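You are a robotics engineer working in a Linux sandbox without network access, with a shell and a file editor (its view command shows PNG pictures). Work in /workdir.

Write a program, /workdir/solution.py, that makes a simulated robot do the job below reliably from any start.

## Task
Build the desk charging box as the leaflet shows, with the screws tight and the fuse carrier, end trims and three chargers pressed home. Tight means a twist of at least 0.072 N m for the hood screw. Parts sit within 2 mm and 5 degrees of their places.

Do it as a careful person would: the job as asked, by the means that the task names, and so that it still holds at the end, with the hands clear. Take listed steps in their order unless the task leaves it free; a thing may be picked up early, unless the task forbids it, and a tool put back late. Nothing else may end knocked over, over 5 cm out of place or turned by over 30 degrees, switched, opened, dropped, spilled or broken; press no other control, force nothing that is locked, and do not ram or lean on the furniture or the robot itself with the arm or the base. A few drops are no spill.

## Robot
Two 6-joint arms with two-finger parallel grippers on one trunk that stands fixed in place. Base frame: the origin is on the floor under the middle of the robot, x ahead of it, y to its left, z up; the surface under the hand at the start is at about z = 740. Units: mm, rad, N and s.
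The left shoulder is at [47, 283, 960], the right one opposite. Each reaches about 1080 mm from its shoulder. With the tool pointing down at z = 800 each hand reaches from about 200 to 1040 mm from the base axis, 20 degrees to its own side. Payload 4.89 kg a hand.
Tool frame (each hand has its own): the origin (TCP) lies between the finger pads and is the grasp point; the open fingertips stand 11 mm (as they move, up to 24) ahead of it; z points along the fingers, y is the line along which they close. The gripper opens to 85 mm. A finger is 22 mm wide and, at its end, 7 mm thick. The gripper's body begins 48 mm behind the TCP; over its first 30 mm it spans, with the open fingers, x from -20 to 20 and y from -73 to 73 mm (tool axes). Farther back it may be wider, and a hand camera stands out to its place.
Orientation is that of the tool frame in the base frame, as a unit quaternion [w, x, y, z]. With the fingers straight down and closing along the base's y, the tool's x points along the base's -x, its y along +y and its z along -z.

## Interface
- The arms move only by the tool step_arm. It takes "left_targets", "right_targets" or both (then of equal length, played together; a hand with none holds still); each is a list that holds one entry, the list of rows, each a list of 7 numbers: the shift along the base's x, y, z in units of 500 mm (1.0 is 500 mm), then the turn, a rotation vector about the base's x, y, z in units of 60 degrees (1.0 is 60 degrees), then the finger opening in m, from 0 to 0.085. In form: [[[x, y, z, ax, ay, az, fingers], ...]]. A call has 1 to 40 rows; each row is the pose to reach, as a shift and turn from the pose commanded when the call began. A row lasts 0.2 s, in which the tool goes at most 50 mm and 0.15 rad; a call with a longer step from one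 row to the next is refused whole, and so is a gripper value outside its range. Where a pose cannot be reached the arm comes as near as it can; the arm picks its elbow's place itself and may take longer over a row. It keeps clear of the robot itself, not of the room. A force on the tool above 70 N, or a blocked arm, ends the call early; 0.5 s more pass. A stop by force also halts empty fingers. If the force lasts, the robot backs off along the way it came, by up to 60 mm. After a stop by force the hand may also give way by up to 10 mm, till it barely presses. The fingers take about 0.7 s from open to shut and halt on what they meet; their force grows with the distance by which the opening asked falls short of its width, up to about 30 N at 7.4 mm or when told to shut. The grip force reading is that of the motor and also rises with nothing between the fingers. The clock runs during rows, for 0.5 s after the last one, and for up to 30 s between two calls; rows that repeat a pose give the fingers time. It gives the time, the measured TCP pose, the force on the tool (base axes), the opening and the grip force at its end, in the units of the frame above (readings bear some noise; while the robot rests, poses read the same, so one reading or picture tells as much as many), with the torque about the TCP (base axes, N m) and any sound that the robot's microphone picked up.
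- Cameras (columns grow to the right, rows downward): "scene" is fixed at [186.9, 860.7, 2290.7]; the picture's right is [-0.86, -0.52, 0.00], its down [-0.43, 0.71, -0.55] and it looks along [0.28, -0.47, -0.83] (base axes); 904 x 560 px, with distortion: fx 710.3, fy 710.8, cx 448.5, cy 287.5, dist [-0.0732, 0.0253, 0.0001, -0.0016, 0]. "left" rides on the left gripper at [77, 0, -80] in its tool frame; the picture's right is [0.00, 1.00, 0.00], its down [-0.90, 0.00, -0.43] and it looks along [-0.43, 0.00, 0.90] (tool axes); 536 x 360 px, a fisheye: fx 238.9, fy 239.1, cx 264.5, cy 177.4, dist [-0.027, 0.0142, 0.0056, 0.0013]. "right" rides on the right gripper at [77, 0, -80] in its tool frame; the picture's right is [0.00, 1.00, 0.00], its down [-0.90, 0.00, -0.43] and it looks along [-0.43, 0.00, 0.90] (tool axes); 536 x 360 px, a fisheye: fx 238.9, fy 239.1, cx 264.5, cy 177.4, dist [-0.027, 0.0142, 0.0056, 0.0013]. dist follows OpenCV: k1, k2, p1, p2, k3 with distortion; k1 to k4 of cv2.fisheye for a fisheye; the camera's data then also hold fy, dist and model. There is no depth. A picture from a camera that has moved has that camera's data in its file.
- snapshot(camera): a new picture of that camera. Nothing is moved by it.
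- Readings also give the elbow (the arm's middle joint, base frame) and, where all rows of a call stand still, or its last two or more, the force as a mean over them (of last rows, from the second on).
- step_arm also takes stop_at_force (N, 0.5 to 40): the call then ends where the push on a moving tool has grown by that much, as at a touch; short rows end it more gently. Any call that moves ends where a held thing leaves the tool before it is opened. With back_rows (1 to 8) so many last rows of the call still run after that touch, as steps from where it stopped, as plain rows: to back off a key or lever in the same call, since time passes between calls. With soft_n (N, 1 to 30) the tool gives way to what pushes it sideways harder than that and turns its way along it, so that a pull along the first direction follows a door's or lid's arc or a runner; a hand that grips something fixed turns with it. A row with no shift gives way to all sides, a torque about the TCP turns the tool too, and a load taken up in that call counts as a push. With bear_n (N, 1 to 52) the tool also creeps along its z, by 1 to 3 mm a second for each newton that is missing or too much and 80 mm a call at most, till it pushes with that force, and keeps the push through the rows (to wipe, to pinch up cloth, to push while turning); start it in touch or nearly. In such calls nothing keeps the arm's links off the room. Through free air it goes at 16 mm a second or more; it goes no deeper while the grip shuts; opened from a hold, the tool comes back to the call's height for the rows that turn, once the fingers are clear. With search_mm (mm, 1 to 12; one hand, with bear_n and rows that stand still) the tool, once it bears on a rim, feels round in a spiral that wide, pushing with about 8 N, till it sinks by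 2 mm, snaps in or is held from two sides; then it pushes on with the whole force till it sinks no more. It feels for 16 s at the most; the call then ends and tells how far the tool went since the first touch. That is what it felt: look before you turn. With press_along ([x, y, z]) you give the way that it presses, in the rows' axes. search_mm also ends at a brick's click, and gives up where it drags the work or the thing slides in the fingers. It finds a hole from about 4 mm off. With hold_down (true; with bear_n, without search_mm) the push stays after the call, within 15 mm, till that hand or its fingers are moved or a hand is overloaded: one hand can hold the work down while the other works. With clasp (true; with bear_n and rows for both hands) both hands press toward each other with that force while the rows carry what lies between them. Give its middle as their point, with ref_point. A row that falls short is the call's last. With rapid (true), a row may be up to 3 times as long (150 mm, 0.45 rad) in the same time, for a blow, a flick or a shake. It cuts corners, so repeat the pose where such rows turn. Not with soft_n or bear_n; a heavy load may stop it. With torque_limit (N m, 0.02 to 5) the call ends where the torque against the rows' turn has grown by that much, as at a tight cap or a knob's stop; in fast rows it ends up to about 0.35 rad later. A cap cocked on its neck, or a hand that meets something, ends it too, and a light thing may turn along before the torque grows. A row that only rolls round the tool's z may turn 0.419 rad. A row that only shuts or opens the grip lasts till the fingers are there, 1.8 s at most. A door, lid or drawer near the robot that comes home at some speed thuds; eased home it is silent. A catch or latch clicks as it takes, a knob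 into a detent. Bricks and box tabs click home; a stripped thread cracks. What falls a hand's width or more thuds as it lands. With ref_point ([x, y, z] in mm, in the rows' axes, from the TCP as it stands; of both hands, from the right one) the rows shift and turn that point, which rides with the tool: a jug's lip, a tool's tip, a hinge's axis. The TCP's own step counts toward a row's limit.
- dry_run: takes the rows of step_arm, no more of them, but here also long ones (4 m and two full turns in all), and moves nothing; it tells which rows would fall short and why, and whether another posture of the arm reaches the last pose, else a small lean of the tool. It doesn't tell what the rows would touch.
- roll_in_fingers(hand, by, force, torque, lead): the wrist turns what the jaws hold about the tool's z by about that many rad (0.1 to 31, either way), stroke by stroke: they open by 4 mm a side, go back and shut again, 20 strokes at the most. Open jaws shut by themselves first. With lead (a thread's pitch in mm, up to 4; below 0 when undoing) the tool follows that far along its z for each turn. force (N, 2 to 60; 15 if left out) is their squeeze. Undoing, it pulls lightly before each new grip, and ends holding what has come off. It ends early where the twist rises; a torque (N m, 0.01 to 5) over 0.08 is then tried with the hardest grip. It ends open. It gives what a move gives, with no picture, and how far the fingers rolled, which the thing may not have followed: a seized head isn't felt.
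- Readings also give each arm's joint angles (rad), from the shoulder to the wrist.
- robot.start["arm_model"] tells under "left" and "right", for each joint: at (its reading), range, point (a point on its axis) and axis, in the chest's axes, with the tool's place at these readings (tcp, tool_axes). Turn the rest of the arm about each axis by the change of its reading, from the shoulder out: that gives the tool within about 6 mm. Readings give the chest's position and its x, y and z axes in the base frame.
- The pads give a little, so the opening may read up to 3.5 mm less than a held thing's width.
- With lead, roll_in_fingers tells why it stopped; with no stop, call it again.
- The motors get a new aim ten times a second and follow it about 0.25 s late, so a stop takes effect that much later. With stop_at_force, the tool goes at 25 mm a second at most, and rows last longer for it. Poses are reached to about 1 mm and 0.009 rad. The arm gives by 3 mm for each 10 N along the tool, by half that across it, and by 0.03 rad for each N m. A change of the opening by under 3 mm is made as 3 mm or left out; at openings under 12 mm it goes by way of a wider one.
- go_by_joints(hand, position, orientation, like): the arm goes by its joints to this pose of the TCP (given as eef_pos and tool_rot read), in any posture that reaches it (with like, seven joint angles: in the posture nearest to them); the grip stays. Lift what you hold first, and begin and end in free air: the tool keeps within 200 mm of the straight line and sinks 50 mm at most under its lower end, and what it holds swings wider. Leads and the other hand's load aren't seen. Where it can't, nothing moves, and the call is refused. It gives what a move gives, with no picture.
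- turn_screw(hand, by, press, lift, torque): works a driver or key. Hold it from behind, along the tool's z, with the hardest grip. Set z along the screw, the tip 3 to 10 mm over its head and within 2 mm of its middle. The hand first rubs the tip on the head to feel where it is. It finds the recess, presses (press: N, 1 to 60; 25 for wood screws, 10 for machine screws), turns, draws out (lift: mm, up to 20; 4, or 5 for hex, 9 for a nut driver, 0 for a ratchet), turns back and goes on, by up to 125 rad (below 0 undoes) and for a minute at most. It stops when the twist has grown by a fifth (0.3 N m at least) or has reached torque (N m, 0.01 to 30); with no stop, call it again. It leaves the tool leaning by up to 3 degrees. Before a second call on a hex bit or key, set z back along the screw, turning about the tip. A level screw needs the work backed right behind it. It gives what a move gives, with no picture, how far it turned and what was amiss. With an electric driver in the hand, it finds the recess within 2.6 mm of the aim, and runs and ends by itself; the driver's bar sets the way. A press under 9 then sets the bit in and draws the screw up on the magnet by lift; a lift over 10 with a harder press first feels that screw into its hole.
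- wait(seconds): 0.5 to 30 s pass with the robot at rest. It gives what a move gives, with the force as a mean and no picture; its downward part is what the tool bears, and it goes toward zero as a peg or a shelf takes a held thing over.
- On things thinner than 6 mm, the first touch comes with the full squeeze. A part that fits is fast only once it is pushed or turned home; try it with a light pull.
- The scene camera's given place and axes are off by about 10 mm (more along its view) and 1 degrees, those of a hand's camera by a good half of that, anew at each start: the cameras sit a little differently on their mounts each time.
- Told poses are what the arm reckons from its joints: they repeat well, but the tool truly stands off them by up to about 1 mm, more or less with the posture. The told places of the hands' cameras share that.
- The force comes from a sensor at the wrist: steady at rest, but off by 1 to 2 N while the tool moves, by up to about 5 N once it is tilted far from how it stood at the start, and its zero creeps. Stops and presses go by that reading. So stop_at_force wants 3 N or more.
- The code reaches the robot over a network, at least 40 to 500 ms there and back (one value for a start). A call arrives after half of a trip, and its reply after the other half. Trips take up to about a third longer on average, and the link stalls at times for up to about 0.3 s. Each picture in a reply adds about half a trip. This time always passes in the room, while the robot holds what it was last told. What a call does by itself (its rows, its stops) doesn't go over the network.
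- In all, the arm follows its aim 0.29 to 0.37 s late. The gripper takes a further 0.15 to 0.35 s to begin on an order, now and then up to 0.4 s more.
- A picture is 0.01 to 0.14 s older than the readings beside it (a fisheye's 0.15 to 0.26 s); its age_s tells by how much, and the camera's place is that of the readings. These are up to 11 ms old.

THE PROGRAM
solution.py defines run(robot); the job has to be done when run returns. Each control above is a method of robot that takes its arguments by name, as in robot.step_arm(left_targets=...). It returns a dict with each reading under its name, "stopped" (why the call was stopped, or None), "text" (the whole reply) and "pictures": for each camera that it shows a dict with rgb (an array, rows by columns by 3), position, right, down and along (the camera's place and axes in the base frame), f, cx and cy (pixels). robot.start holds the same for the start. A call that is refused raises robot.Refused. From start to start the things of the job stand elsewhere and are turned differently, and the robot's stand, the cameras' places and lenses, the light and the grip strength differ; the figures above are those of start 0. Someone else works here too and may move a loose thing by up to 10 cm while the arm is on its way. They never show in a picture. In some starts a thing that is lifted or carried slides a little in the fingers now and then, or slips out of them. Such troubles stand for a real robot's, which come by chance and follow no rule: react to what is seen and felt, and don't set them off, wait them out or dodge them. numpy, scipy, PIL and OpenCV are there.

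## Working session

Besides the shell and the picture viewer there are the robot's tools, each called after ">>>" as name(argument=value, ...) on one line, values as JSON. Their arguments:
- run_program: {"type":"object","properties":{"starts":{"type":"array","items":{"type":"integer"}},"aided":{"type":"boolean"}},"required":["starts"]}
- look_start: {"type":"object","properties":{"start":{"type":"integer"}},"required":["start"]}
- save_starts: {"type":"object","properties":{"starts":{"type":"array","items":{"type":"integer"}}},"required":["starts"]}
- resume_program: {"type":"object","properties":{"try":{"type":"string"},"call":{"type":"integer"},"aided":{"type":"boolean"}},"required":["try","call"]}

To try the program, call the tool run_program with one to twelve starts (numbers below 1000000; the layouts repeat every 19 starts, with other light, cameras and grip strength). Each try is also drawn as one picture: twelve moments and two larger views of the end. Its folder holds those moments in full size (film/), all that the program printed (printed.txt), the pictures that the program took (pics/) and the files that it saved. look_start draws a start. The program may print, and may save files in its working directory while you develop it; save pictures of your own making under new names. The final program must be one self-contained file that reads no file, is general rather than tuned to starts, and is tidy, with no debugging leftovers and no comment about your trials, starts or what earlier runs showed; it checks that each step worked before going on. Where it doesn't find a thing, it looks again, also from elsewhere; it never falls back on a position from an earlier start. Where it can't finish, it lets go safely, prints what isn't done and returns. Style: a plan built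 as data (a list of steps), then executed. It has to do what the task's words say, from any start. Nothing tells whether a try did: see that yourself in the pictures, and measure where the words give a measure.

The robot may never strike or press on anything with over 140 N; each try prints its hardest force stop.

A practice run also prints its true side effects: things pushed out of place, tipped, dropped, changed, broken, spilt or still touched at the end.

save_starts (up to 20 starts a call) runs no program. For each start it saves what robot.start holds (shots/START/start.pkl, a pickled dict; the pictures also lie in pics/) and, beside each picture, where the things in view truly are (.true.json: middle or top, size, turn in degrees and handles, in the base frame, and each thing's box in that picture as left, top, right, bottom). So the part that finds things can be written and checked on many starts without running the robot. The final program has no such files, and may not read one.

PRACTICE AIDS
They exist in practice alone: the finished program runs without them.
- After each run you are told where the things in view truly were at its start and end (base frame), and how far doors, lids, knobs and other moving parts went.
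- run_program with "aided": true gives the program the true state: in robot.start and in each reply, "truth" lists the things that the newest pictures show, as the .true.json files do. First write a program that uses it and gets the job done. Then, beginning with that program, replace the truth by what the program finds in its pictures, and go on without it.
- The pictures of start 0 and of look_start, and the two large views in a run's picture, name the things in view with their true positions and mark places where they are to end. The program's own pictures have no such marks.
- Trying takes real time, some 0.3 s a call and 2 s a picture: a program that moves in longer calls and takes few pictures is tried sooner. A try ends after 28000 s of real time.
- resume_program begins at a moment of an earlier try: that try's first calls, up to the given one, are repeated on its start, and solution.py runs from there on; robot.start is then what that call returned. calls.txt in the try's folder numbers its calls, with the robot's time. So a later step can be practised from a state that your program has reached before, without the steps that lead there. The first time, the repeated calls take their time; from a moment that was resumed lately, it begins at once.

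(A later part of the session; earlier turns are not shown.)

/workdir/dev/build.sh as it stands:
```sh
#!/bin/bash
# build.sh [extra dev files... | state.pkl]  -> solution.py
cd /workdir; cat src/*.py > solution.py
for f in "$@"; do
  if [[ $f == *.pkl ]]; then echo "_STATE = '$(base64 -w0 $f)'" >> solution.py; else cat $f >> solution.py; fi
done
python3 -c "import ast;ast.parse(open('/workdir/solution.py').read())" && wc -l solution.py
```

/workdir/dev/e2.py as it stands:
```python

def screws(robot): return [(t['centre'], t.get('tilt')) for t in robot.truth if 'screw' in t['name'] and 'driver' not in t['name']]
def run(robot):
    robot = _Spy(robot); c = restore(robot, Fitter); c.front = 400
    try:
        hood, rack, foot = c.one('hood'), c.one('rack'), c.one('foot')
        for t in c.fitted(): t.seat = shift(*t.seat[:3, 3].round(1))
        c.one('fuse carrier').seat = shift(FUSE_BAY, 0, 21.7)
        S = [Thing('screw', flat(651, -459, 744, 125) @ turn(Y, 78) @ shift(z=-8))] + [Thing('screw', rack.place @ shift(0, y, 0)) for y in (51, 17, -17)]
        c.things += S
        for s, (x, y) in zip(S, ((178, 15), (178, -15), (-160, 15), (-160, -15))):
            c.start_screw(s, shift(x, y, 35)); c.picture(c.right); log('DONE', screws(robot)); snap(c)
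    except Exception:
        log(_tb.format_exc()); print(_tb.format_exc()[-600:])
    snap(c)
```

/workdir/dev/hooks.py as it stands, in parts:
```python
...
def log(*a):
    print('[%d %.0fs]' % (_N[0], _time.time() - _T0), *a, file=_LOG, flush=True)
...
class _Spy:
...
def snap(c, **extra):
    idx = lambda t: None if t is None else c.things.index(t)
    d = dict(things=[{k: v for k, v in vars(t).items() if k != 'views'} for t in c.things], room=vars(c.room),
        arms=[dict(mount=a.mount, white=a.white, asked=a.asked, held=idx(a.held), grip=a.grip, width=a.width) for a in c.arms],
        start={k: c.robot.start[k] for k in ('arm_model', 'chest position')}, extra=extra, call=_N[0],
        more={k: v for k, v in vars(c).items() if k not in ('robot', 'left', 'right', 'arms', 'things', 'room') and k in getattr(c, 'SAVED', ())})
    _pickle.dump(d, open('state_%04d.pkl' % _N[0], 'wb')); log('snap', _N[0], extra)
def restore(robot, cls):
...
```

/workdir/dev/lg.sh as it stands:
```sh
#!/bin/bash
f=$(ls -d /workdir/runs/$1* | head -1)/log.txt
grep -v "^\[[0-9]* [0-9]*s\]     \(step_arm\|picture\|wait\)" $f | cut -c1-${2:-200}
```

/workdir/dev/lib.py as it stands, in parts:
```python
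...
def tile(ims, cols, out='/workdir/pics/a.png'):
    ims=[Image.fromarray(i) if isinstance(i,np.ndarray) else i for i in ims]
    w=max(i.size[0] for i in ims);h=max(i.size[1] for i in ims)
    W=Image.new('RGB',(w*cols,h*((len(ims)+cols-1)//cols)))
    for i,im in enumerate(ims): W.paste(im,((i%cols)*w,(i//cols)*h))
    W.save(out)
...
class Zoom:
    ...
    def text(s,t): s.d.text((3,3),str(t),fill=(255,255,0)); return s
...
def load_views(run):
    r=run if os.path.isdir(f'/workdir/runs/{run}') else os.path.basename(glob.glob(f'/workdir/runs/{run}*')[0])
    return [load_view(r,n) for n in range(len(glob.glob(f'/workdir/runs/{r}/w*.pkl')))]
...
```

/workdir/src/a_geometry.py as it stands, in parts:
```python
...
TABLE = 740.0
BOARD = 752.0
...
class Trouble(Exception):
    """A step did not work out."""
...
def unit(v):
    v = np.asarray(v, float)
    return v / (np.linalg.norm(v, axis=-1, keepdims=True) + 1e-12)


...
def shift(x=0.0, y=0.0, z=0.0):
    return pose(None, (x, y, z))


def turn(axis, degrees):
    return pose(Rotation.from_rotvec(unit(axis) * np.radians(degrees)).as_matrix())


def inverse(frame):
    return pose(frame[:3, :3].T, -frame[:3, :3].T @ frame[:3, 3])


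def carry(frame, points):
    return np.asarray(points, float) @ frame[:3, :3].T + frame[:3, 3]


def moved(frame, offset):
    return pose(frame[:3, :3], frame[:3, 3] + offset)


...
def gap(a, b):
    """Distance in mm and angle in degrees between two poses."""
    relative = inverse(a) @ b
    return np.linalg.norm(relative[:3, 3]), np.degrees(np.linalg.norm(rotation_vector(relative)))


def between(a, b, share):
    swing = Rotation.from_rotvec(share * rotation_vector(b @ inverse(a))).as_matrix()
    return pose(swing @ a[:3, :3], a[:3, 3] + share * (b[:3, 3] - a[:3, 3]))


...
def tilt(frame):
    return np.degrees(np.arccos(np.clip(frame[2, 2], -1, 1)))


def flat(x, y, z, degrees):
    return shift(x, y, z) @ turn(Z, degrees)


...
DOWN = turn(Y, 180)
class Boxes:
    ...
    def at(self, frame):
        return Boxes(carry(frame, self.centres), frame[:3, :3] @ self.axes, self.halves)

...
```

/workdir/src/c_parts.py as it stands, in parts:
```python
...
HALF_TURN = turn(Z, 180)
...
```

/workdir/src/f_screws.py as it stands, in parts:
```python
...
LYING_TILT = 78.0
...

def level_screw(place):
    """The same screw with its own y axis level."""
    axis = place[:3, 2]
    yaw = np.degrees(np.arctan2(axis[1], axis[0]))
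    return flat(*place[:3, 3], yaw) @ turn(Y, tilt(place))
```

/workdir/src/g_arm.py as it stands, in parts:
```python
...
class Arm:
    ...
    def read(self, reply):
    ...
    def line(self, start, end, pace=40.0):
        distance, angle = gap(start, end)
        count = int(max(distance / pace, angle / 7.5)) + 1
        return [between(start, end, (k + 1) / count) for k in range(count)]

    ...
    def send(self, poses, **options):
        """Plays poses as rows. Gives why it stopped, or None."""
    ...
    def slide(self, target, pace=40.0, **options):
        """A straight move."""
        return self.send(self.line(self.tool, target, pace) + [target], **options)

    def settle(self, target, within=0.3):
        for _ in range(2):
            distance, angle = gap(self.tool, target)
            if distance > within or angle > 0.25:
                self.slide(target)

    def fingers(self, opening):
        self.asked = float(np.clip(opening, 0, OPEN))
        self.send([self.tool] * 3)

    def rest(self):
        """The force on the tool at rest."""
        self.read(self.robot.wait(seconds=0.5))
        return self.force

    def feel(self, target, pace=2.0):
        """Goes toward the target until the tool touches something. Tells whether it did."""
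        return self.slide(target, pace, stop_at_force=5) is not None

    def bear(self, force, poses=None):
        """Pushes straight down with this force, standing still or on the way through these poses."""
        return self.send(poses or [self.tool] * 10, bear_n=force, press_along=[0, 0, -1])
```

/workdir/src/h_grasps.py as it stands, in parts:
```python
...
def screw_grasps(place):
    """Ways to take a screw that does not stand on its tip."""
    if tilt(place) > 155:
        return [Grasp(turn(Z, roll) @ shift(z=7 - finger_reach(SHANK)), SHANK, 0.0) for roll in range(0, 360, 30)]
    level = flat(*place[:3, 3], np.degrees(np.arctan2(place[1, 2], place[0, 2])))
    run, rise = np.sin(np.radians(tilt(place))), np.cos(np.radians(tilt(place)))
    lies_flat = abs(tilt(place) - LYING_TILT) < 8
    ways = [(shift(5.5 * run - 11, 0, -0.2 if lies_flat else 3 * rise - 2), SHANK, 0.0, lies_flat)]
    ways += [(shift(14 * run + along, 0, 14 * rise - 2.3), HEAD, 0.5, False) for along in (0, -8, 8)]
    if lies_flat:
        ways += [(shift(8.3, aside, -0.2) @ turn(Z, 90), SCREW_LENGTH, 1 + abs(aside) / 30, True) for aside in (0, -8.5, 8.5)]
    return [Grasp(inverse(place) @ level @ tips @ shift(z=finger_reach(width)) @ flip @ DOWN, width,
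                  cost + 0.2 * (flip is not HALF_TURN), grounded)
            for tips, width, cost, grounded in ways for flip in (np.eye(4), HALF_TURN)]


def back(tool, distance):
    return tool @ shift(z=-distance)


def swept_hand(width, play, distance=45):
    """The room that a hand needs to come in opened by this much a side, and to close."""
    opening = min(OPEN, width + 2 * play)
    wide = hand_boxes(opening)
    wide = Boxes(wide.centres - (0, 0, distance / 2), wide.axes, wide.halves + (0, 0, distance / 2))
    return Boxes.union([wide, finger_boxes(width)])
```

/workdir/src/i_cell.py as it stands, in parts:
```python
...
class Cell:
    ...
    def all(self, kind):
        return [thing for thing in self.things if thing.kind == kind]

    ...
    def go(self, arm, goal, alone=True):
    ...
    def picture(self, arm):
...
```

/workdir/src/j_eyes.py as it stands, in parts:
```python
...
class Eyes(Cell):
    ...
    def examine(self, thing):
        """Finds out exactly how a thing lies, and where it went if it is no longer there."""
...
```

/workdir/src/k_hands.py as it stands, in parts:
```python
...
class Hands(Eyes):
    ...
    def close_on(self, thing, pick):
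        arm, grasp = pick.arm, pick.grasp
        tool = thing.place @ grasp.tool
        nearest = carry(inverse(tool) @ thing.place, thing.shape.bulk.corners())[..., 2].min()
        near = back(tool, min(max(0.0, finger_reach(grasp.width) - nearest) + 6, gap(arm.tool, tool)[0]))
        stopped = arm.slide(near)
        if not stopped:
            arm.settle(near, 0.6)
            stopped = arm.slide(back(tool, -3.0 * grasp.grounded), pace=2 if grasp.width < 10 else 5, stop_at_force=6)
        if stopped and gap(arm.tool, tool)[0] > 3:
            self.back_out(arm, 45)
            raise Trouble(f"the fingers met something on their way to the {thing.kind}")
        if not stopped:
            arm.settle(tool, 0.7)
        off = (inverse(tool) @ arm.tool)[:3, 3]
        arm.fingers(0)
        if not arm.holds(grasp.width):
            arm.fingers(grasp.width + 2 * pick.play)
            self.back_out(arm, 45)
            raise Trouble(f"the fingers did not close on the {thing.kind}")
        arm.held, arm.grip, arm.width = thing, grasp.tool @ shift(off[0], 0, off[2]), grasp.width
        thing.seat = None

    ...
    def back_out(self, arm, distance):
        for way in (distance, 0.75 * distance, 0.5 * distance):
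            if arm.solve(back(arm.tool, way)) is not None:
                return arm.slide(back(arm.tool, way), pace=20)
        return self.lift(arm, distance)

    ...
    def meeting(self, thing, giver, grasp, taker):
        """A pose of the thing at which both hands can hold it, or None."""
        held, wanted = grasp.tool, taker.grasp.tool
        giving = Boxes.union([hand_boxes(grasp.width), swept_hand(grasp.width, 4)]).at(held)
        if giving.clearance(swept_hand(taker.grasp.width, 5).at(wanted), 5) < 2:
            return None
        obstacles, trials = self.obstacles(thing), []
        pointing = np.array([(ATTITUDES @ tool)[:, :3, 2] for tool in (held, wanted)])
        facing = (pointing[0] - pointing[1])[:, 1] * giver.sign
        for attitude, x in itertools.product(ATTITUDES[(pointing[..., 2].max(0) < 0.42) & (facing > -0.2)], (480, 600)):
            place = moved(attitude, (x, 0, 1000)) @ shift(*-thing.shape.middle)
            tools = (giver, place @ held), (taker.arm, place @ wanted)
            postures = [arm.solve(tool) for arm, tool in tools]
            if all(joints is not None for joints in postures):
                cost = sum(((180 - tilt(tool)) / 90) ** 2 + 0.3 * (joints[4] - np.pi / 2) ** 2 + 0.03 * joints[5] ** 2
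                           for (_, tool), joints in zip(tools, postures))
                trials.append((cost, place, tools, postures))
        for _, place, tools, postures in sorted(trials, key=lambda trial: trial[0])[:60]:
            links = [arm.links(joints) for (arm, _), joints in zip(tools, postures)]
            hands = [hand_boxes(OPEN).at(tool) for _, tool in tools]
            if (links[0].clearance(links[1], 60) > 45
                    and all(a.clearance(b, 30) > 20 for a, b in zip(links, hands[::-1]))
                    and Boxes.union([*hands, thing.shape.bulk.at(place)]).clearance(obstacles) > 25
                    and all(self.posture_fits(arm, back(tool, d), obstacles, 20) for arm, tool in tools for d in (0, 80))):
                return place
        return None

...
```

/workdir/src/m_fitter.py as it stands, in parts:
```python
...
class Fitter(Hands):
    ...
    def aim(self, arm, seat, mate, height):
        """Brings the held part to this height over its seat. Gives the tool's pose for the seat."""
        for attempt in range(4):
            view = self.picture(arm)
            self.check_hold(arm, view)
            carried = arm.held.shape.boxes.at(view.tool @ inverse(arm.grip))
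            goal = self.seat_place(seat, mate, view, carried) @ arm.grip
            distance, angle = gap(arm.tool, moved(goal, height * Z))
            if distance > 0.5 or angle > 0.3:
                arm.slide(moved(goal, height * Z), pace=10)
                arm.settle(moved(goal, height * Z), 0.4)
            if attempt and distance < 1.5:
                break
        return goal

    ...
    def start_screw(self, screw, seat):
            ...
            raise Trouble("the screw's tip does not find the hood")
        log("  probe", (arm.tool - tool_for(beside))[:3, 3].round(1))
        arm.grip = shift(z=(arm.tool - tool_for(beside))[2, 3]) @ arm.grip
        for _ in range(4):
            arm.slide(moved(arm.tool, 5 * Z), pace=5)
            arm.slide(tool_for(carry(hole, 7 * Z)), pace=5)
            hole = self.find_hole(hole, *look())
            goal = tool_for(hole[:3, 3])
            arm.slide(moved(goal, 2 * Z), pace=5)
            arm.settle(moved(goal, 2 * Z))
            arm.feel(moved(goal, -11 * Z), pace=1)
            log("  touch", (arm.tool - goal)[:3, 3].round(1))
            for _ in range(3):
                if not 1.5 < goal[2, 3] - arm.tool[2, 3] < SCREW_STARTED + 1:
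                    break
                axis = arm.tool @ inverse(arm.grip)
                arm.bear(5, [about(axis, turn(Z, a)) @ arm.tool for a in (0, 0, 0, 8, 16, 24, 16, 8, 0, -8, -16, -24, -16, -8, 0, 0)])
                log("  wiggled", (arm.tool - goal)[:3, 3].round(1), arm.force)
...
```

```bash
cd /workdir; tail -n +1 runs/019_start0/log.txt | grep -A14 "take screw right 4.1" | cut -c1-170;  grep -A10 "take screw right 8.8" runs/019_start0/log.txt | cut -c1-170
```

```text
[422 29s] take screw right 4.1 [-24.8  -0.    0.1] y-0.0 t103.3 7.0
[423 31s]     step_arm 20  r [541.1, -298.3, 806.5] F[-0.6, -0.1, 0.6] M[0.02, -0.07, 0.04] w18.3 g0.1 t 680.1  
[424 32s]     step_arm 4  r [545.7, -300.5, 802.2] F[-0.3, -0.4, 0.1] M[0.06, -0.06, 0.03] w18.3 g0.1 t 681.6  
[425 32s]     picture 6 right
[425 32s]   confirm 0.95 [0.09 0.15 0.05] [-0.2 -0.1  0. ]
[426 33s]     step_arm 2  r [546.1, -300.0, 780.2] F[0.0, -0.1, 0.7] M[0.02, 0.02, 0.03] w18.3 g0.1 t 682.9  
[427 34s]     step_arm 2  r [546.8, -301.1, 780.1] F[-0.4, -0.4, 0.6] M[0.06, -0.03, 0.04] w18.3 g0.0 t 684.1  
[428 34s]     step_arm 2  r [546.1, -300.4, 781.3] F[-0.1, -1.0, -0.2] M[0.14, -0.01, 0.03] w18.3 g0.1 t 685.2  
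[429 36s]     step_arm 10 {'stop_at_force': 6} r [546.2, -300.5, 764.1] F[-0.7, -1.1, 3.6] M[0.16, -0.03, 0.04] w18.3 g0.1 t 688.0  
[430 36s]     step_arm 2  r [545.9, -300.5, 765.2] F[0.0, -0.5, 0.5] M[0.07, 0.0, 0.04] w18.3 g0.0 t 689.1  
[431 37s]     step_arm 2  r [546.2, -300.5, 766.3] F[-0.1, 0.1, 0.0] M[-0.01, -0.01, 0.02] w18.3 g0.1 t 690.3  
[432 38s]     step_arm 3  r [546.6, -300.9, 768.1] F[0.2, -0.7, 4.5] M[0.09, 0.05, 0.04] w0.0 g20.0 t 692.2  
[433 40s]     step_arm 3  r [546.6, -300.9, 768.2] F[0.0, -0.1, -0.4] M[0.02, 0.02, 0.03] w18.1 g0.0 t 694.4  
[434 41s]     step_arm 4  r [546.5, -300.6, 811.7] F[-0.6, -0.5, -0.6] M[0.06, -0.09, 0.03] w18.1 g0.0 t 695.9  
[434 41s] Traceback (most recent call last):
[405 8s] take screw right 8.8 [-21.7  -0.   18.8] y-0.0 t102.6 7.0
[406 11s]     step_arm 20  r [643.5, -456.3, 807.4] F[-0.4, 0.2, 0.3] M[-0.01, -0.05, 0.03] w23.2 g0.1 t 649.5  
[407 11s]     step_arm 4  r [646.0, -459.0, 803.1] F[0.3, -0.7, 0.9] M[0.1, 0.04, 0.04] w23.2 g0.1 t 651.0  
[408 12s]     picture 2 right
[408 12s]   confirm 0.94 [-0.18  0.57 -0.19] [ 0.9 -0.  -0.2]
[409 13s]     step_arm 2  r [645.7, -458.5, 780.4] F[-0.3, -0.2, 0.2] M[0.04, -0.04, 0.06] w23.2 g0.0 t 652.3  
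[410 14s]     step_arm 8 {'stop_at_force': 6} r [645.8, -459.3, 767.5] F[-0.4, -0.3, 0.5] M[0.04, -0.06, 0.03] w23.2 g0.1 t 654.6  
[411 15s]     step_arm 3  r [645.8, -459.1, 767.5] F[-0.5, -0.7, 0.7] M[0.11, -0.07, 0.04] w8.8 g29.5 t 656.6  
[412 16s]     step_arm 4  r [646.0, -459.0, 802.7] F[-0.3, -0.3, 0.0] M[0.06, -0.04, 0.02] w8.8 g29.5 t 658.1  
[413 17s]     picture 3 right
[413 17s]   in hand 0.87 [-0.25  0.17  0.62] [0.1 0.9 0. ]
```

```bash
cd /workdir; cat > dev/e3.py <<'E'

def run(robot):
    robot = _Spy(robot); c = restore(robot, Fitter); arm = c.right
    c.go(arm, shift(560, -250, 830) @ DOWN); cmd = np.zeros(3); p0 = arm.tool[:3, 3].copy()
    def rows(*ds):
        nonlocal cmd
        arm.read(robot.step_arm(right_targets=[[[*(np.array(d) / 500).tolist(), 0, 0, 0, .02] for d in ds]])); cmd = cmd + ds[-1]
        return (arm.tool[:3, 3] - p0 - cmd).round(1).tolist()
    log('zero', [rows((0, 0, 0)) for k in range(3)])
    log('x', [rows((.25, 0, 0)) for k in range(8)])
    log('y', [rows((0, .25, 0)) for k in range(8)])
    log('z', [rows((0, 0, -2.5), (0, 0, -5)) for k in range(5)])
    log('hop', [rows((0, 0, 6), (0, 0, 6), (0, 0, 3), (0, 0, 0)) for k in range(5)])
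    log('hop x', [rows((.25, 0, 6), (.25, 0, 6), (.25, 0, 3), (.25, 0, 0)) for k in range(5)])
    log('long wait', [rows((0, 0, 6), *[(0, 0, 0)] * 12) for k in range(4)])
    log('fast', [rows((0, 0, 30), (0, 0, 30), (0, 0, 0), (0, 0, 0)) for k in range(4)])
    log('slow', [rows((0, 0, 4), *[(0, 0, 4 - k * .5) for k in range(9)]) for k in range(4)])
    log(list(robot.last.keys())); log(robot.last['text'][:900])
E
dev/build.sh dev/hooks.py dev/e3.py runs/010_start0/state_0400.pkl
```

```text
1951 solution.py
```

>>> resume_program(try="010_start0", call=400)

```text
start 0: the program ran to its end; ended at 708 s after 47 calls; force stops 0; side effects: none; picture: runs/020_start0/film.png
truly, at the start (base frame, mm): charging box foot middle [672.0, 4.0, 762.0], turned -94.0 degrees; green busbar middle [797.0, -15.0, 767.0], turned -90.0 degrees; brown busbar middle [833.0, -15.0, 771.0], turned -90.0 degrees; blue busbar middle [869.0, -15.0, 771.0], turned -90.0 degrees; fuse block middle [685.0, 438.0, 761.0], turned -110.0 degrees; switch module middle [744.0, 365.0, 774.0], turned -91.0 degrees; socket module middle [676.0, 358.0, 772.0], turned -128.0 degrees; socket module middle [924.0, 361.0, 772.0], turned -175.0 degrees; socket module middle [918.0, 203.0, 768.0], turned -79.0 degrees; usb module middle [769.0, 297.0, 772.0], turned 105.0 degrees; window hood middle [933.0, -15.0, 775.0], turned -90.0 degrees; fuse carrier middle [797.0, 226.0, 756.0], turned -87.0 degrees; hood screw middle [651.0, -459.0, 743.0], turned 125.0 degrees; end trim middle [746.0, -302.0, 758.0], turned 0.0 degrees; end trim middle [746.0, -397.0, 758.0], turned 0.0 degrees; cube charger middle [826.0, -295.0, 778.0], turned -90.0 degrees
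truly, at the end (base frame, mm): charging box foot middle [672.0, 4.0, 762.0], turned -94.0 degrees; switch module middle [678.0, 74.0, 770.0], turned -94.0 degrees; socket module middle [674.0, 23.0, 768.0], turned -94.0 degrees; socket module middle [670.0, -30.0, 768.0], turned -94.0 degrees; socket module middle [666.0, -81.0, 768.0], turned -94.0 degrees; usb module middle [663.0, -133.0, 768.0], turned 86.0 degrees; window hood middle [672.0, -6.0, 771.0], turned -94.0 degrees; fuse carrier middle [682.0, 123.0, 776.0], turned 85.0 degrees; hood screw middle [651.0, -459.0, 743.0], turned 125.0 degrees; end trim middle [746.0, -302.0, 758.0], turned 0.0 degrees; end trim middle [746.0, -397.0, 758.0], turned 0.0 degrees; cube charger middle [826.0, -295.0, 778.0], turned -90.0 degrees; cube charger middle [826.0, -363.0, 778.0], turned -90.0 degrees; cube charger middle [825.0, -431.0, 778.0], turned -90.0 degrees; charger board middle [764.0, -362.0, 757.0], turned -90.0 degrees; way bar (green end pushed in: it drives in; red: o middle [928.0, -310.0, 848.0], slid to 5.0 (shut -5.0, open 5.0)
truly, parts that move: way bar (green end pushed in: it drives in; red: o slides from -5 (shut) to 5 (open) mm: 5 at the start, 5 to 5 on the way, 5 at the end
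```

```bash
cd /workdir; dev/lg.sh 020 400 | head -16
```

```text
[404 5s] zero [[0.0, 0.0, 0.0], [0.0, 0.0, 0.0], [0.0, 0.0, 0.0]]
[412 9s] x [[-0.2, 0.0, 0.0], [-0.5, 0.0, 0.0], [-0.8, 0.0, 0.0], [-1.0, 0.0, 0.0], [-1.2, 0.0, 0.0], [-0.5, 0.4, 0.1], [-0.8, 0.3, 0.1], [-0.8, -0.3, -0.1]]
[420 13s] y [[-0.9, -0.2, 0.0], [-0.9, -0.5, 0.0], [-0.9, -0.8, 0.0], [-0.5, 0.1, 0.0], [-0.5, -0.5, 0.1], [-0.5, -0.7, 0.1], [-0.5, -1.0, 0.1], [-1.1, -0.3, -0.1]]
[425 16s] z [[-0.9, -0.3, 0.5], [-1.1, -0.2, 0.8], [-1.0, -0.3, 0.5], [-1.1, -0.3, 0.2], [-1.1, -0.3, 0.4]]
[430 21s] hop [[-1.1, -0.2, 0.4], [-1.1, -0.2, 0.9], [-0.8, -0.6, 0.2], [-0.8, -0.6, 0.6], [-0.8, -0.5, 0.3]]
[435 25s] hop x [[-1.0, -0.5, 0.6], [-1.3, -0.5, 0.6], [-0.6, 0.0, 0.4], [-0.7, -0.1, 0.1], [-0.9, -0.1, 0.3]]
[439 31s] long wait [[-0.9, -0.1, 0.5], [-0.9, -0.1, -0.1], [-0.9, -0.1, 0.5], [-0.9, 0.0, 0.3]]
[443 34s] fast [[-1.1, -0.2, 0.1], [-0.9, -0.2, 0.1], [-0.9, -0.1, 0.0], [-1.0, -0.1, 0.4]]
[447 41s] slow [[-1.0, -0.1, 0.4], [-1.0, -0.1, 0.2], [-0.8, -0.5, 0.6], [-0.8, -0.5, 0.1]]
[447 41s] ['stopped', 'text', 'time', 'left_eef_pos', 'left_tool_rot', 'left_wrist_force', 'left_wrist_torque', 'left_gripper_width', 'left_grasp_force', 'left_joint angles', 'left_elbow', 'right_eef_pos', 'right_tool_rot', 'right_wrist_force', 'right_wrist_torque', 'right_gripper_width', 'right_grasp_force', 'right_joint angles', 'right_elbow', "right joints allow a turn about the tool's z of", '
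[447 41s] time: 708.1
left_eef_pos: [400.2, 420.6, 1089.9]
left_tool_rot: [0.002, 0.0, 1.0, 0.0]
left_wrist_force: [0.3, -0.1, -0.2]
left_wrist_torque: [0.01, 0.05, 0.0]
left_gripper_width: 66.8
```

```bash
cd /workdir; python3 - <<'E'
p='src/g_arm.py'; s=open(p).read()
old=s[s.index("    def settle("):s.index("    def fingers(")]
new='''    def settle(self, target, way=-Z, within=0.35):
        """Lines the tool up for a move along this way. The joints stick in tiny moves, so it steps aside and comes back."""
        aside = moved(target, 1.5 * unit(np.cross(Z, target[:3, 3] - self.base)) - 3 * way)
        for _ in range(3):
            miss = (self.tool - target)[:3, 3]
            log("    settle", miss.round(1))
            if np.linalg.norm(np.cross(miss, way)) < within and abs(miss @ way) < 1.2 and gap(self.tool, target)[1] < 0.4:
                return
            self.send([*self.line(self.tool, aside, 10), aside, between(aside, target, 0.6), target])

'''
s=s.replace(old,new); open(p,'w').write(s)
p='src/k_hands.py'; s=open(p).read()
old=s[s.index("        stopped = arm.slide(near)"):s.index("        off = (inverse(tool)")]
new='''        stopped = arm.slide(near)
        if not stopped:
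            arm.settle(near, tool[:3, 2], 0.5 if thing.kind == "screw" else 0.8)
            stopped = arm.feel(back(tool, -6.0 * grasp.grounded), pace=1.5 if thing.kind == "screw" else 5)
        if stopped and gap(arm.tool, tool)[0] > (4.5 if grasp.grounded else 2.5):
            self.back_out(arm, 45)
            raise Trouble(f"the fingers met something on their way to the {thing.kind}")
'''
s=s.replace(old,new); open(p,'w').write(s)
p='src/m_fitter.py'; s=open(p).read()
s=s.replace('''            distance, angle = gap(arm.tool, moved(goal, height * Z))
            if distance > 0.5 or angle > 0.3:
                arm.slide(moved(goal, height * Z), pace=10)
                arm.settle(moved(goal, height * Z), 0.4)
''','''            distance = gap(arm.tool, moved(goal, height * Z))[0]
            arm.settle(moved(goal, height * Z))
''')
s=s.replace('''            arm.slide(moved(goal, 2 * Z), pace=5)
''','')
open(p,'w').write(s)
E
sed -i 's/picture\\|wait\\)"/picture\\|wait\\|settle\\)"/' dev/lg.sh; cat dev/lg.sh; dev/build.sh dev/hooks.py dev/e2.py runs/010_start0/state_0400.pkl
```

```text
#!/bin/bash
f=$(ls -d /workdir/runs/$1* | head -1)/log.txt
grep -v "^\[[0-9]* [0-9]*s\]     \(step_arm\|picture\|wait\|settle\)" $f | cut -c1-${2:-200}
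1947 solution.py
```

>>> resume_program(try="010_start0", call=400, aided=true)

```text
start 0: the program ran to its end; ended at 692 s after 31 calls; force stops 0; side effects: none; picture: runs/021_start0/film.png
truly, at the start (base frame, mm): charging box foot middle [672.0, 4.0, 762.0], turned -94.0 degrees; green busbar middle [797.0, -15.0, 767.0], turned -90.0 degrees; brown busbar middle [833.0, -15.0, 771.0], turned -90.0 degrees; blue busbar middle [869.0, -15.0, 771.0], turned -90.0 degrees; fuse block middle [685.0, 438.0, 761.0], turned -110.0 degrees; switch module middle [744.0, 365.0, 774.0], turned -91.0 degrees; socket module middle [676.0, 358.0, 772.0], turned -128.0 degrees; socket module middle [924.0, 361.0, 772.0], turned -175.0 degrees; socket module middle [918.0, 203.0, 768.0], turned -79.0 degrees; usb module middle [769.0, 297.0, 772.0], turned 105.0 degrees; window hood middle [933.0, -15.0, 775.0], turned -90.0 degrees; fuse carrier middle [797.0, 226.0, 756.0], turned -87.0 degrees; hood screw middle [651.0, -459.0, 743.0], turned 125.0 degrees; end trim middle [746.0, -302.0, 758.0], turned 0.0 degrees; end trim middle [746.0, -397.0, 758.0], turned 0.0 degrees; cube charger middle [826.0, -295.0, 778.0], turned -90.0 degrees
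truly, at the end (base frame, mm): charging box foot middle [672.0, 4.0, 762.0], turned -94.0 degrees; switch module middle [678.0, 74.0, 770.0], turned -94.0 degrees; socket module middle [674.0, 23.0, 768.0], turned -94.0 degrees; socket module middle [670.0, -30.0, 768.0], turned -94.0 degrees; socket module middle [666.0, -81.0, 768.0], turned -94.0 degrees; usb module middle [663.0, -133.0, 768.0], turned 86.0 degrees; window hood middle [672.0, -6.0, 771.0], turned -94.0 degrees; fuse carrier middle [682.0, 123.0, 776.0], turned 85.0 degrees; hood screw middle [535.0, -290.0, 743.0], turned -92.0 degrees; end trim middle [746.0, -302.0, 758.0], turned 0.0 degrees; end trim middle [746.0, -397.0, 758.0], turned 0.0 degrees; cube charger middle [826.0, -295.0, 778.0], turned -90.0 degrees; cube charger middle [826.0, -363.0, 778.0], turned -90.0 degrees; cube charger middle [825.0, -431.0, 778.0], turned -90.0 degrees; charger board middle [764.0, -362.0, 757.0], turned -90.0 degrees; way bar (green end pushed in: it drives in; red: o middle [928.0, -310.0, 848.0], slid to 5.0 (shut -5.0, open 5.0)
truly, parts that move: way bar (green end pushed in: it drives in; red: o slides from -5 (shut) to 5 (open) mm: 5 at the start, 5 to 5 on the way, 5 at the end
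line 1696, in fetch
    self.take(thing, pick)
    ~~~~~~~~~^^^^^^^^^^^^^
  File "solution.py", line 1586, in take
    self.lift(arm, 35)
    ~~~~~~~~~^^^^^^^^^
  File "solution.py", line 1592, in lift
    arm.slide(arm.forward(joints), pace=15)
    ~~~~~~~~~^^^^^^^^^^^^^^^^^^^^^^^^^^^^^^
  File "solution.py", line 1091, in slide
    return self.send(self.line(self.tool, target, pace) + [target], **options)
           ~~~~~~~~~^^^^^^^^^^^^^^^^^^^^^^^^^^^^^^^^^^^^^^^^^^^^^^^^^^^^^^^^^^
  File "solution.py", line 1082, in send
    raise self.lose()
<run_path>.Trouble: the screw left the fingers
```

```bash
cd /workdir; dev/lg.sh 021; grep settle runs/021*/log.txt | sed 's/.*settle//' | tr -d '\n'
```

```text
[405 9s] examine screw 0.97 [ 659.3 -459.3  742.3] y177.1 t77.4
[405 9s] take screw right 8.8 [-21.7  -0.   18.8] y-0.0 t102.6 7.0
[408 15s]   confirm 0.94 [-0.19  0.41 -0.23] [ 0.5 -0.1 -0.1]
[414 23s]   in hand 0.86 [-0.18  0.09  0.58] [-0.   0.8  0. ]
[414 23s] set aside screw [ 539.8 -300.   743.6] y-180.0 t78.2
[423 40s] examine screw 0.97 [ 539.9 -300.1  741.9] y-179.9 t75.5
[423 40s] take screw right 4.1 [-24.8  -0.    0.6] y-0.0 t104.5 7.0
[426 47s]   confirm 0.95 [ 0.02  0.05 -0.12] [-0. -0.  0.]
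[431 53s] Traceback (most recent call last):
  File "solution.py", line 1943, in run
    c.start_screw(s, shift(x, y, 35)); c.picture(c.right); log('DONE', screws(robot)); snap(c)
    ~~~~~~~~~~~~~^^^^^^^^^^^^^^^^^^^^
  File "solution.py", line 1839, in start_screw
    arm = self.fetch(screw, ways)
  File "solution.py", line 1696, in fetch
    self.take(thing, pick)
    ~~~~~~~~~^^^^^^^^^^^^^
  File "solution.py", line 1586, in take
    self.lift(arm, 35)
    ~~~~~~~~~^^^^^^^^^
  File "solution.py", line 1592, in lift
    arm.slide(arm.forward(joints), pace=15)
    ~~~~~~~~~^^^^^^^^^^^^^^^^^^^^^^^^^^^^^^
  File "solution.py", line 1091, in slide
    return self.send(self.line(self.tool, target, pace) + [target], **options)
           ~~~~~~~~~^^^^^^^^^^^^^^^^^^^^^^^^^^^^^^^^^^^^^^^^^^^^^^^^^^^^^^^^^^
  File "solution.py", line 1082, in send
    raise self.lose()
<run_path>.Trouble: the screw left the fingers

[431 53s] snap 431 {}
 [-0.8 -0.1 -0.4] [0.2 0.  0. ] [-0.3  0.1  0.2] [0.4 0.3 0.4]
```

```bash
cd /workdir; grep -A12 "take screw right 4.1" runs/021_start0/log.txt | cut -c1-400; cat > /tmp/a.py <<'E'
exec(open('dev/lib.py').read())
V=load_views('021_start0'); print(len(V))
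ims=[]
for v in V[3:7]:
    T=[T for k,T in v.d['things']+v.d['held'] if k=='screw' and (T[0,3]<670)][0]
    ims.append(Zoom(v,carry(T,(0,0,8)),25,size=400,gain=1.4).text(v.d['call']).im)
tile(ims,4)
E
python3 /tmp/a.py
```

```text
[423 40s] take screw right 4.1 [-24.8  -0.    0.6] y-0.0 t104.5 7.0
[424 45s]     step_arm 20  r [540.2, -298.1, 806.6] F[-0.4, -0.7, 0.7] M[0.11, -0.06, 0.02] w18.3 g0.1 t 681.1  
[425 46s]     step_arm 4  r [546.1, -299.6, 800.7] F[0.1, -0.3, 0.7] M[0.07, 0.02, 0.04] w18.3 g0.0 t 682.7  
[426 47s]     picture 6 right
[426 47s]   confirm 0.95 [ 0.02  0.05 -0.12] [-0. -0.  0.]
[427 47s]     step_arm 2  r [545.4, -300.0, 780.6] F[-0.1, -0.3, 0.4] M[0.05, -0.01, 0.05] w18.3 g0.0 t 683.9  
[427 47s]     settle [-0.3  0.1  0.2]
[428 49s]     step_arm 4  r [546.1, -299.8, 780.8] F[-0.8, -0.5, -0.2] M[0.08, -0.12, 0.03] w18.3 g0.0 t 685.5  
[428 49s]     settle [0.4 0.3 0.4]
[429 51s]     step_arm 15 {'stop_at_force': 5} r [545.8, -300.2, 764.2] F[-0.3, -0.2, 1.2] M[0.05, -0.05, 0.05] w18.3 g0.2 t 688.7 STOP stopped in row 13 (right hand): the force on the tool changed by as much as was asked; the commanded pose now lies on the row's line, as far along as the tool got stopped in row 13 (right hand): the force on the tool changed by as much as was asked; the commanded 
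[430 52s]     step_arm 3  r [546.1, -300.3, 765.3] F[-0.4, -0.4, 3.4] M[0.08, -0.05, 0.03] w3.6 g24.9 t 690.4  
[431 53s]     step_arm 4  r [545.4, -300.7, 798.2] F[-0.3, 0.0, -0.7] M[0.01, -0.04, 0.02] w0.0 g23.9 t 691.8 STOP stopped in row 4 (right hand): the held thing left the tool; the commanded pose is now the measured one stopped in row 4 (right hand): the held thing left the tool; the commanded pose is now the measured one
[431 53s] Traceback (most recent call last):
7
```

View /workdir/pics/a.png

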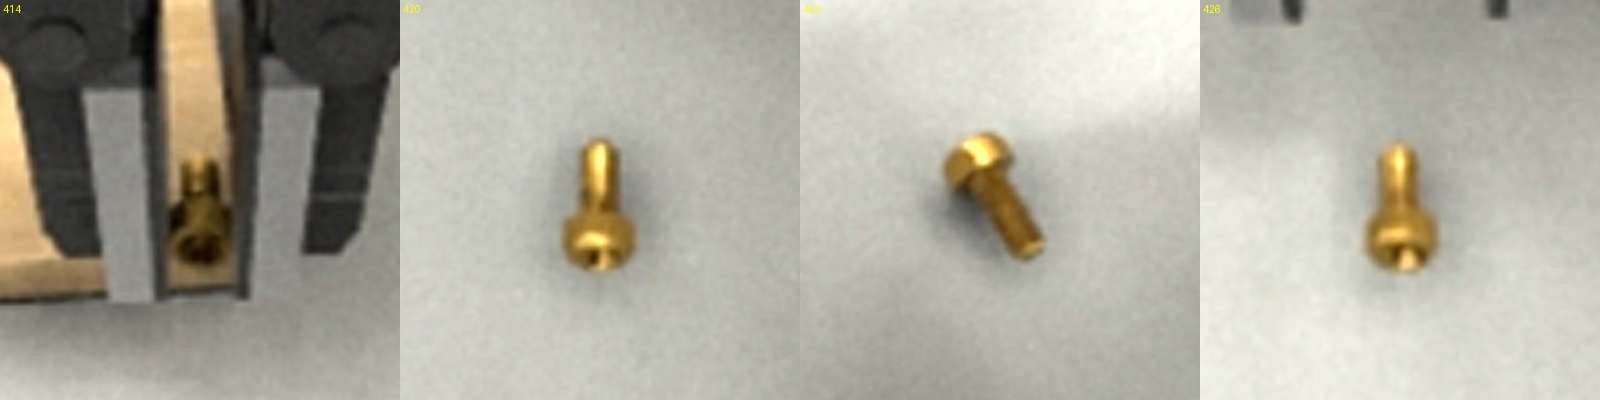

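```bash
cd /workdir; cat > dev/e3.py <<'E'

def screws(robot): return [(t['centre'], t.get('tilt')) for t in robot.truth if 'screw' in t['name'] and 'driver' not in t['name'] and t['centre'][0] < 640]
def run(robot):
    robot = _Spy(robot); c = restore(robot, Fitter); arm = c.right; c.front = 400
    s = c.all('screw')[0]; s.lost = False; s.place = flat(535, -290, 743.5, 180) @ turn(Y, 78) @ shift(z=-8); arm.asked = 85
    arm.slide(moved(arm.tool, 20 * Z))
    for edge, press in ((5.5, 10), (8.5, 10), (10.5, 0), (8.5, 0), (7, 5)):
        try:
            c.examine(s); p = s.place
            level = flat(*p[:2, 3], 740, np.degrees(np.arctan2(p[1, 2], p[0, 2])))
            tool = level @ shift(edge - 11, 0, 24.4) @ HALF_TURN @ DOWN; arm.asked = 14
            c.go(arm, back(tool, 15)); arm.settle(back(tool, 15)); arm.feel(back(tool, -4), 1.5); a = arm.tool[2, 3]
            if press: arm.bear(press)
            b = arm.tool[2, 3]; arm.fingers(0); log('TRY', edge, press, a, b, arm.tool[2, 3], arm.opening, arm.force)
            arm.slide(back(tool, 25), pace=5); arm.rest(); c.picture(arm); log('  lifted', arm.opening, screws(robot))
            if arm.opening > 1:
                arm.slide(moved(arm.tool, (0, 60, 0))); arm.slide(back(tool, 25)); arm.rest(); c.picture(arm); log('  shaken', arm.opening, screws(robot))
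                arm.slide(back(tool, 1), pace=5); arm.fingers(14); arm.slide(back(tool, 30))
            else:
                s.place = moved(s.place, np.array(screws(robot)[0][0]) - s.centre) if screws(robot) else s.place
        except Exception:
            log(_tb.format_exc()[-300:])
    snap(c)
E
dev/build.sh dev/hooks.py dev/e3.py runs/021_start0/state_0431.pkl
```

```text
1955 solution.py
```

>>> resume_program(try="021_start0", call=431, aided=true)

```text
start 0: the program ran to its end; ended at 865 s after 101 calls; force stops 0; side effects: none; picture: runs/022_start0/film.png
truly, at the start (base frame, mm): charging box foot middle [672.0, 4.0, 762.0], turned -94.0 degrees; green busbar middle [797.0, -15.0, 767.0], turned -90.0 degrees; brown busbar middle [833.0, -15.0, 771.0], turned -90.0 degrees; blue busbar middle [869.0, -15.0, 771.0], turned -90.0 degrees; fuse block middle [685.0, 438.0, 761.0], turned -110.0 degrees; switch module middle [744.0, 365.0, 774.0], turned -91.0 degrees; socket module middle [676.0, 358.0, 772.0], turned -128.0 degrees; socket module middle [924.0, 361.0, 772.0], turned -175.0 degrees; socket module middle [918.0, 203.0, 768.0], turned -79.0 degrees; usb module middle [769.0, 297.0, 772.0], turned 105.0 degrees; window hood middle [933.0, -15.0, 775.0], turned -90.0 degrees; fuse carrier middle [797.0, 226.0, 756.0], turned -87.0 degrees; hood screw middle [651.0, -459.0, 743.0], turned 125.0 degrees; end trim middle [746.0, -302.0, 758.0], turned 0.0 degrees; end trim middle [746.0, -397.0, 758.0], turned 0.0 degrees; cube charger middle [826.0, -295.0, 778.0], turned -90.0 degrees
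truly, at the end (base frame, mm): charging box foot middle [672.0, 4.0, 762.0], turned -94.0 degrees; switch module middle [678.0, 74.0, 770.0], turned -94.0 degrees; socket module middle [674.0, 23.0, 768.0], turned -94.0 degrees; socket module middle [670.0, -30.0, 768.0], turned -94.0 degrees; socket module middle [666.0, -81.0, 768.0], turned -94.0 degrees; usb module middle [663.0, -133.0, 768.0], turned 86.0 degrees; window hood middle [672.0, -6.0, 771.0], turned -94.0 degrees; fuse carrier middle [682.0, 123.0, 776.0], turned 85.0 degrees; hood screw middle [537.0, -295.0, 743.0], turned -109.0 degrees; end trim middle [746.0, -302.0, 758.0], turned 0.0 degrees; end trim middle [746.0, -397.0, 758.0], turned 0.0 degrees; cube charger middle [826.0, -295.0, 778.0], turned -90.0 degrees; cube charger middle [826.0, -363.0, 778.0], turned -90.0 degrees; cube charger middle [825.0, -431.0, 778.0], turned -90.0 degrees; charger board middle [764.0, -362.0, 757.0], turned -90.0 degrees; way bar (green end pushed in: it drives in; red: o middle [928.0, -310.0, 848.0], slid to 5.0 (shut -5.0, open 5.0)
truly, parts that move: way bar (green end pushed in: it drives in; red: o slides from -5 (shut) to 5 (open) mm: 5 at the start, 5 to 5 on the way, 5 at the end
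```

```bash
cd /workdir; dev/lg.sh 022; grep settle runs/022*/log.txt | sed 's/.*settle//' | tr -d '\n'
```

```text
[437 44s] examine screw 0.97 [ 541.6 -295.5  741.3] y140.5 t75.2
[443 52s] TRY 5.5 10 764.3 764.2 764.1 4.1 [-2.3 -0.3 11. ]
[446 55s]   lifted 4.1 [([535.0, -291.0, 765.0], 76)]
[450 58s]   shaken 4.1 [([535.0, -291.0, 769.0], 77)]
[458 66s] examine screw 0.97 [ 541.7 -296.3  742.2] y143.1 t77.0
[464 73s] TRY 8.5 10 764.4 764.3 764.2 4.1 [-2.5  0.3 10.6]
[467 76s]   lifted 4.1 [([536.0, -292.0, 766.0], 78)]
[471 80s]   shaken 4.1 [([536.0, -292.0, 769.0], 78)]
[479 87s] examine screw 0.97 [ 542.8 -297.1  741.7] y142.8 t75.7
[483 92s] TRY 10.5 0 764.3 764.3 764.4 4.1 [-0.5 -0.2  1. ]
[486 95s]   lifted 4.1 [([537.0, -292.0, 768.0], 78)]
[490 99s]   shaken 4.1 [([536.0, -292.0, 769.0], 78)]
[498 107s] examine screw 0.97 [ 543.1 -297.5  741.8] y145.3 t75.4
[502 112s] TRY 8.5 0 764.2 764.2 764.3 4.1 [-0.4 -0.4  1.1]
[505 115s]   lifted 4.1 [([536.0, -293.0, 768.0], 78)]
[509 118s]   shaken 4.1 [([536.0, -293.0, 769.0], 78)]
[517 127s] examine screw 0.97 [ 543.2 -298.7  742.1] y148.6 t76.5
[522 133s] TRY 7 5 764.3 764.2 764.1 4.1 [-1.4 -0.7  5.6]
[525 136s]   lifted 4.1 [([536.0, -295.0, 768.0], 78)]
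[529 140s]   shaken 4.1 [([537.0, -294.0, 769.0], 77)]
[532 142s] snap 532 {}
 [-0.9  0.2  0.2] [0.1 0.1 0.3] [ 0.4 -0.4  0.5] [-0.   0.1  0.2] [0.1 0.2 0.1] [-0.  -0.3 -0.6] [-0.2 -0.3  0. ]
```

```bash
cd /workdir; python3 - <<'E'
p='src/k_hands.py'; s=open(p).read()
s=s.replace('''        off = (inverse(tool)''','''        if grasp.grounded:
            arm.bear(8)
        off = (inverse(tool)''')
s=s.replace("swept_hand(taker.grasp.width, 5).at(wanted), 5) < 2:","swept_hand(taker.grasp.width, 5).at(wanted), 5) < 1.5:")
open(p,'w').write(s)
p='src/h_grasps.py'; s=open(p).read()
s=s.replace("5.5 * run - 11","6 * run - 11"); open(p,'w').write(s)
p='src/f_screws.py'; s=open(p).read()
old=s[s.index("def level_screw"):]
s=s.replace(old,'''def level_screw(place):
    """The same screw with its own y axis level, and at rest where it stands or lies on the table or a board."""
    middle, slant = carry(place, (0, 0, 10)), tilt(place)
    for resting, height in ((0.0, 10.0), (LYING_TILT, 4.1), (180.0, 6.4)):
        for ground in (TABLE, BOARD):
            if abs(slant - resting) < 5 and abs(middle[2] - ground - height) < 1.5:
                slant, middle[2] = resting, ground + height
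    return flat(*middle, np.degrees(np.arctan2(place[1, 2], place[0, 2]))) @ turn(Y, slant) @ shift(z=-10)
'''); open(p,'w').write(s)
E
sed -i 's/^        S = \[Thing.*/        S = c.all("screw"); S[0].place = flat(537, -295, 743.5, 149) @ turn(Y, 78) @ shift(z=-8)/; /c.things += S/d' dev/e2.py; dev/build.sh dev/hooks.py dev/e2.py runs/022_start0/state_0532.pkl
```

```text
1951 solution.py
```

>>> resume_program(try="022_start0", call=532, aided=true)

```text
start 0: the program ran to its end; ended at 1207 s after 179 calls; force stops 0; side effects: none; picture: runs/023_start0/film.png
truly, at the start (base frame, mm): charging box foot middle [672.0, 4.0, 762.0], turned -94.0 degrees; green busbar middle [797.0, -15.0, 767.0], turned -90.0 degrees; brown busbar middle [833.0, -15.0, 771.0], turned -90.0 degrees; blue busbar middle [869.0, -15.0, 771.0], turned -90.0 degrees; fuse block middle [685.0, 438.0, 761.0], turned -110.0 degrees; switch module middle [744.0, 365.0, 774.0], turned -91.0 degrees; socket module middle [676.0, 358.0, 772.0], turned -128.0 degrees; socket module middle [924.0, 361.0, 772.0], turned -175.0 degrees; socket module middle [918.0, 203.0, 768.0], turned -79.0 degrees; usb module middle [769.0, 297.0, 772.0], turned 105.0 degrees; window hood middle [933.0, -15.0, 775.0], turned -90.0 degrees; fuse carrier middle [797.0, 226.0, 756.0], turned -87.0 degrees; hood screw middle [651.0, -459.0, 743.0], turned 125.0 degrees; end trim middle [746.0, -302.0, 758.0], turned 0.0 degrees; end trim middle [746.0, -397.0, 758.0], turned 0.0 degrees; cube charger middle [826.0, -295.0, 778.0], turned -90.0 degrees
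truly, at the end (base frame, mm): charging box foot middle [671.0, 3.0, 762.0], turned -94.0 degrees; fuse block middle [679.0, 122.0, 761.0], turned 86.0 degrees; switch module middle [676.0, 73.0, 770.0], turned -93.0 degrees; socket module middle [672.0, 21.0, 768.0], turned -94.0 degrees; socket module middle [669.0, -31.0, 768.0], turned -94.0 degrees; socket module middle [665.0, -83.0, 768.0], turned -94.0 degrees; usb module middle [662.0, -135.0, 768.0], turned 86.0 degrees; window hood middle [670.0, -6.0, 771.0], turned -94.0 degrees; fuse carrier middle [679.0, 122.0, 776.0], turned 86.0 degrees; hood screw middle [644.0, -173.0, 788.0], turned -153.0 degrees; hood screw middle [697.0, 161.0, 788.0], turned 144.0 degrees; hood screw middle [667.0, 164.0, 788.0], turned -67.0 degrees; hood screw middle [674.0, -176.0, 788.0], turned 124.0 degrees; end trim middle [746.0, -302.0, 758.0], turned 0.0 degrees; end trim middle [746.0, -397.0, 758.0], turned 0.0 degrees; cube charger middle [826.0, -295.0, 778.0], turned -90.0 degrees
truly, parts that move: way bar (green end pushed in: it drives in; red: o slides from -5 (shut) to 5 (open) mm: 5 at the start, 5 to 5 on the way, 5 at the end
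```

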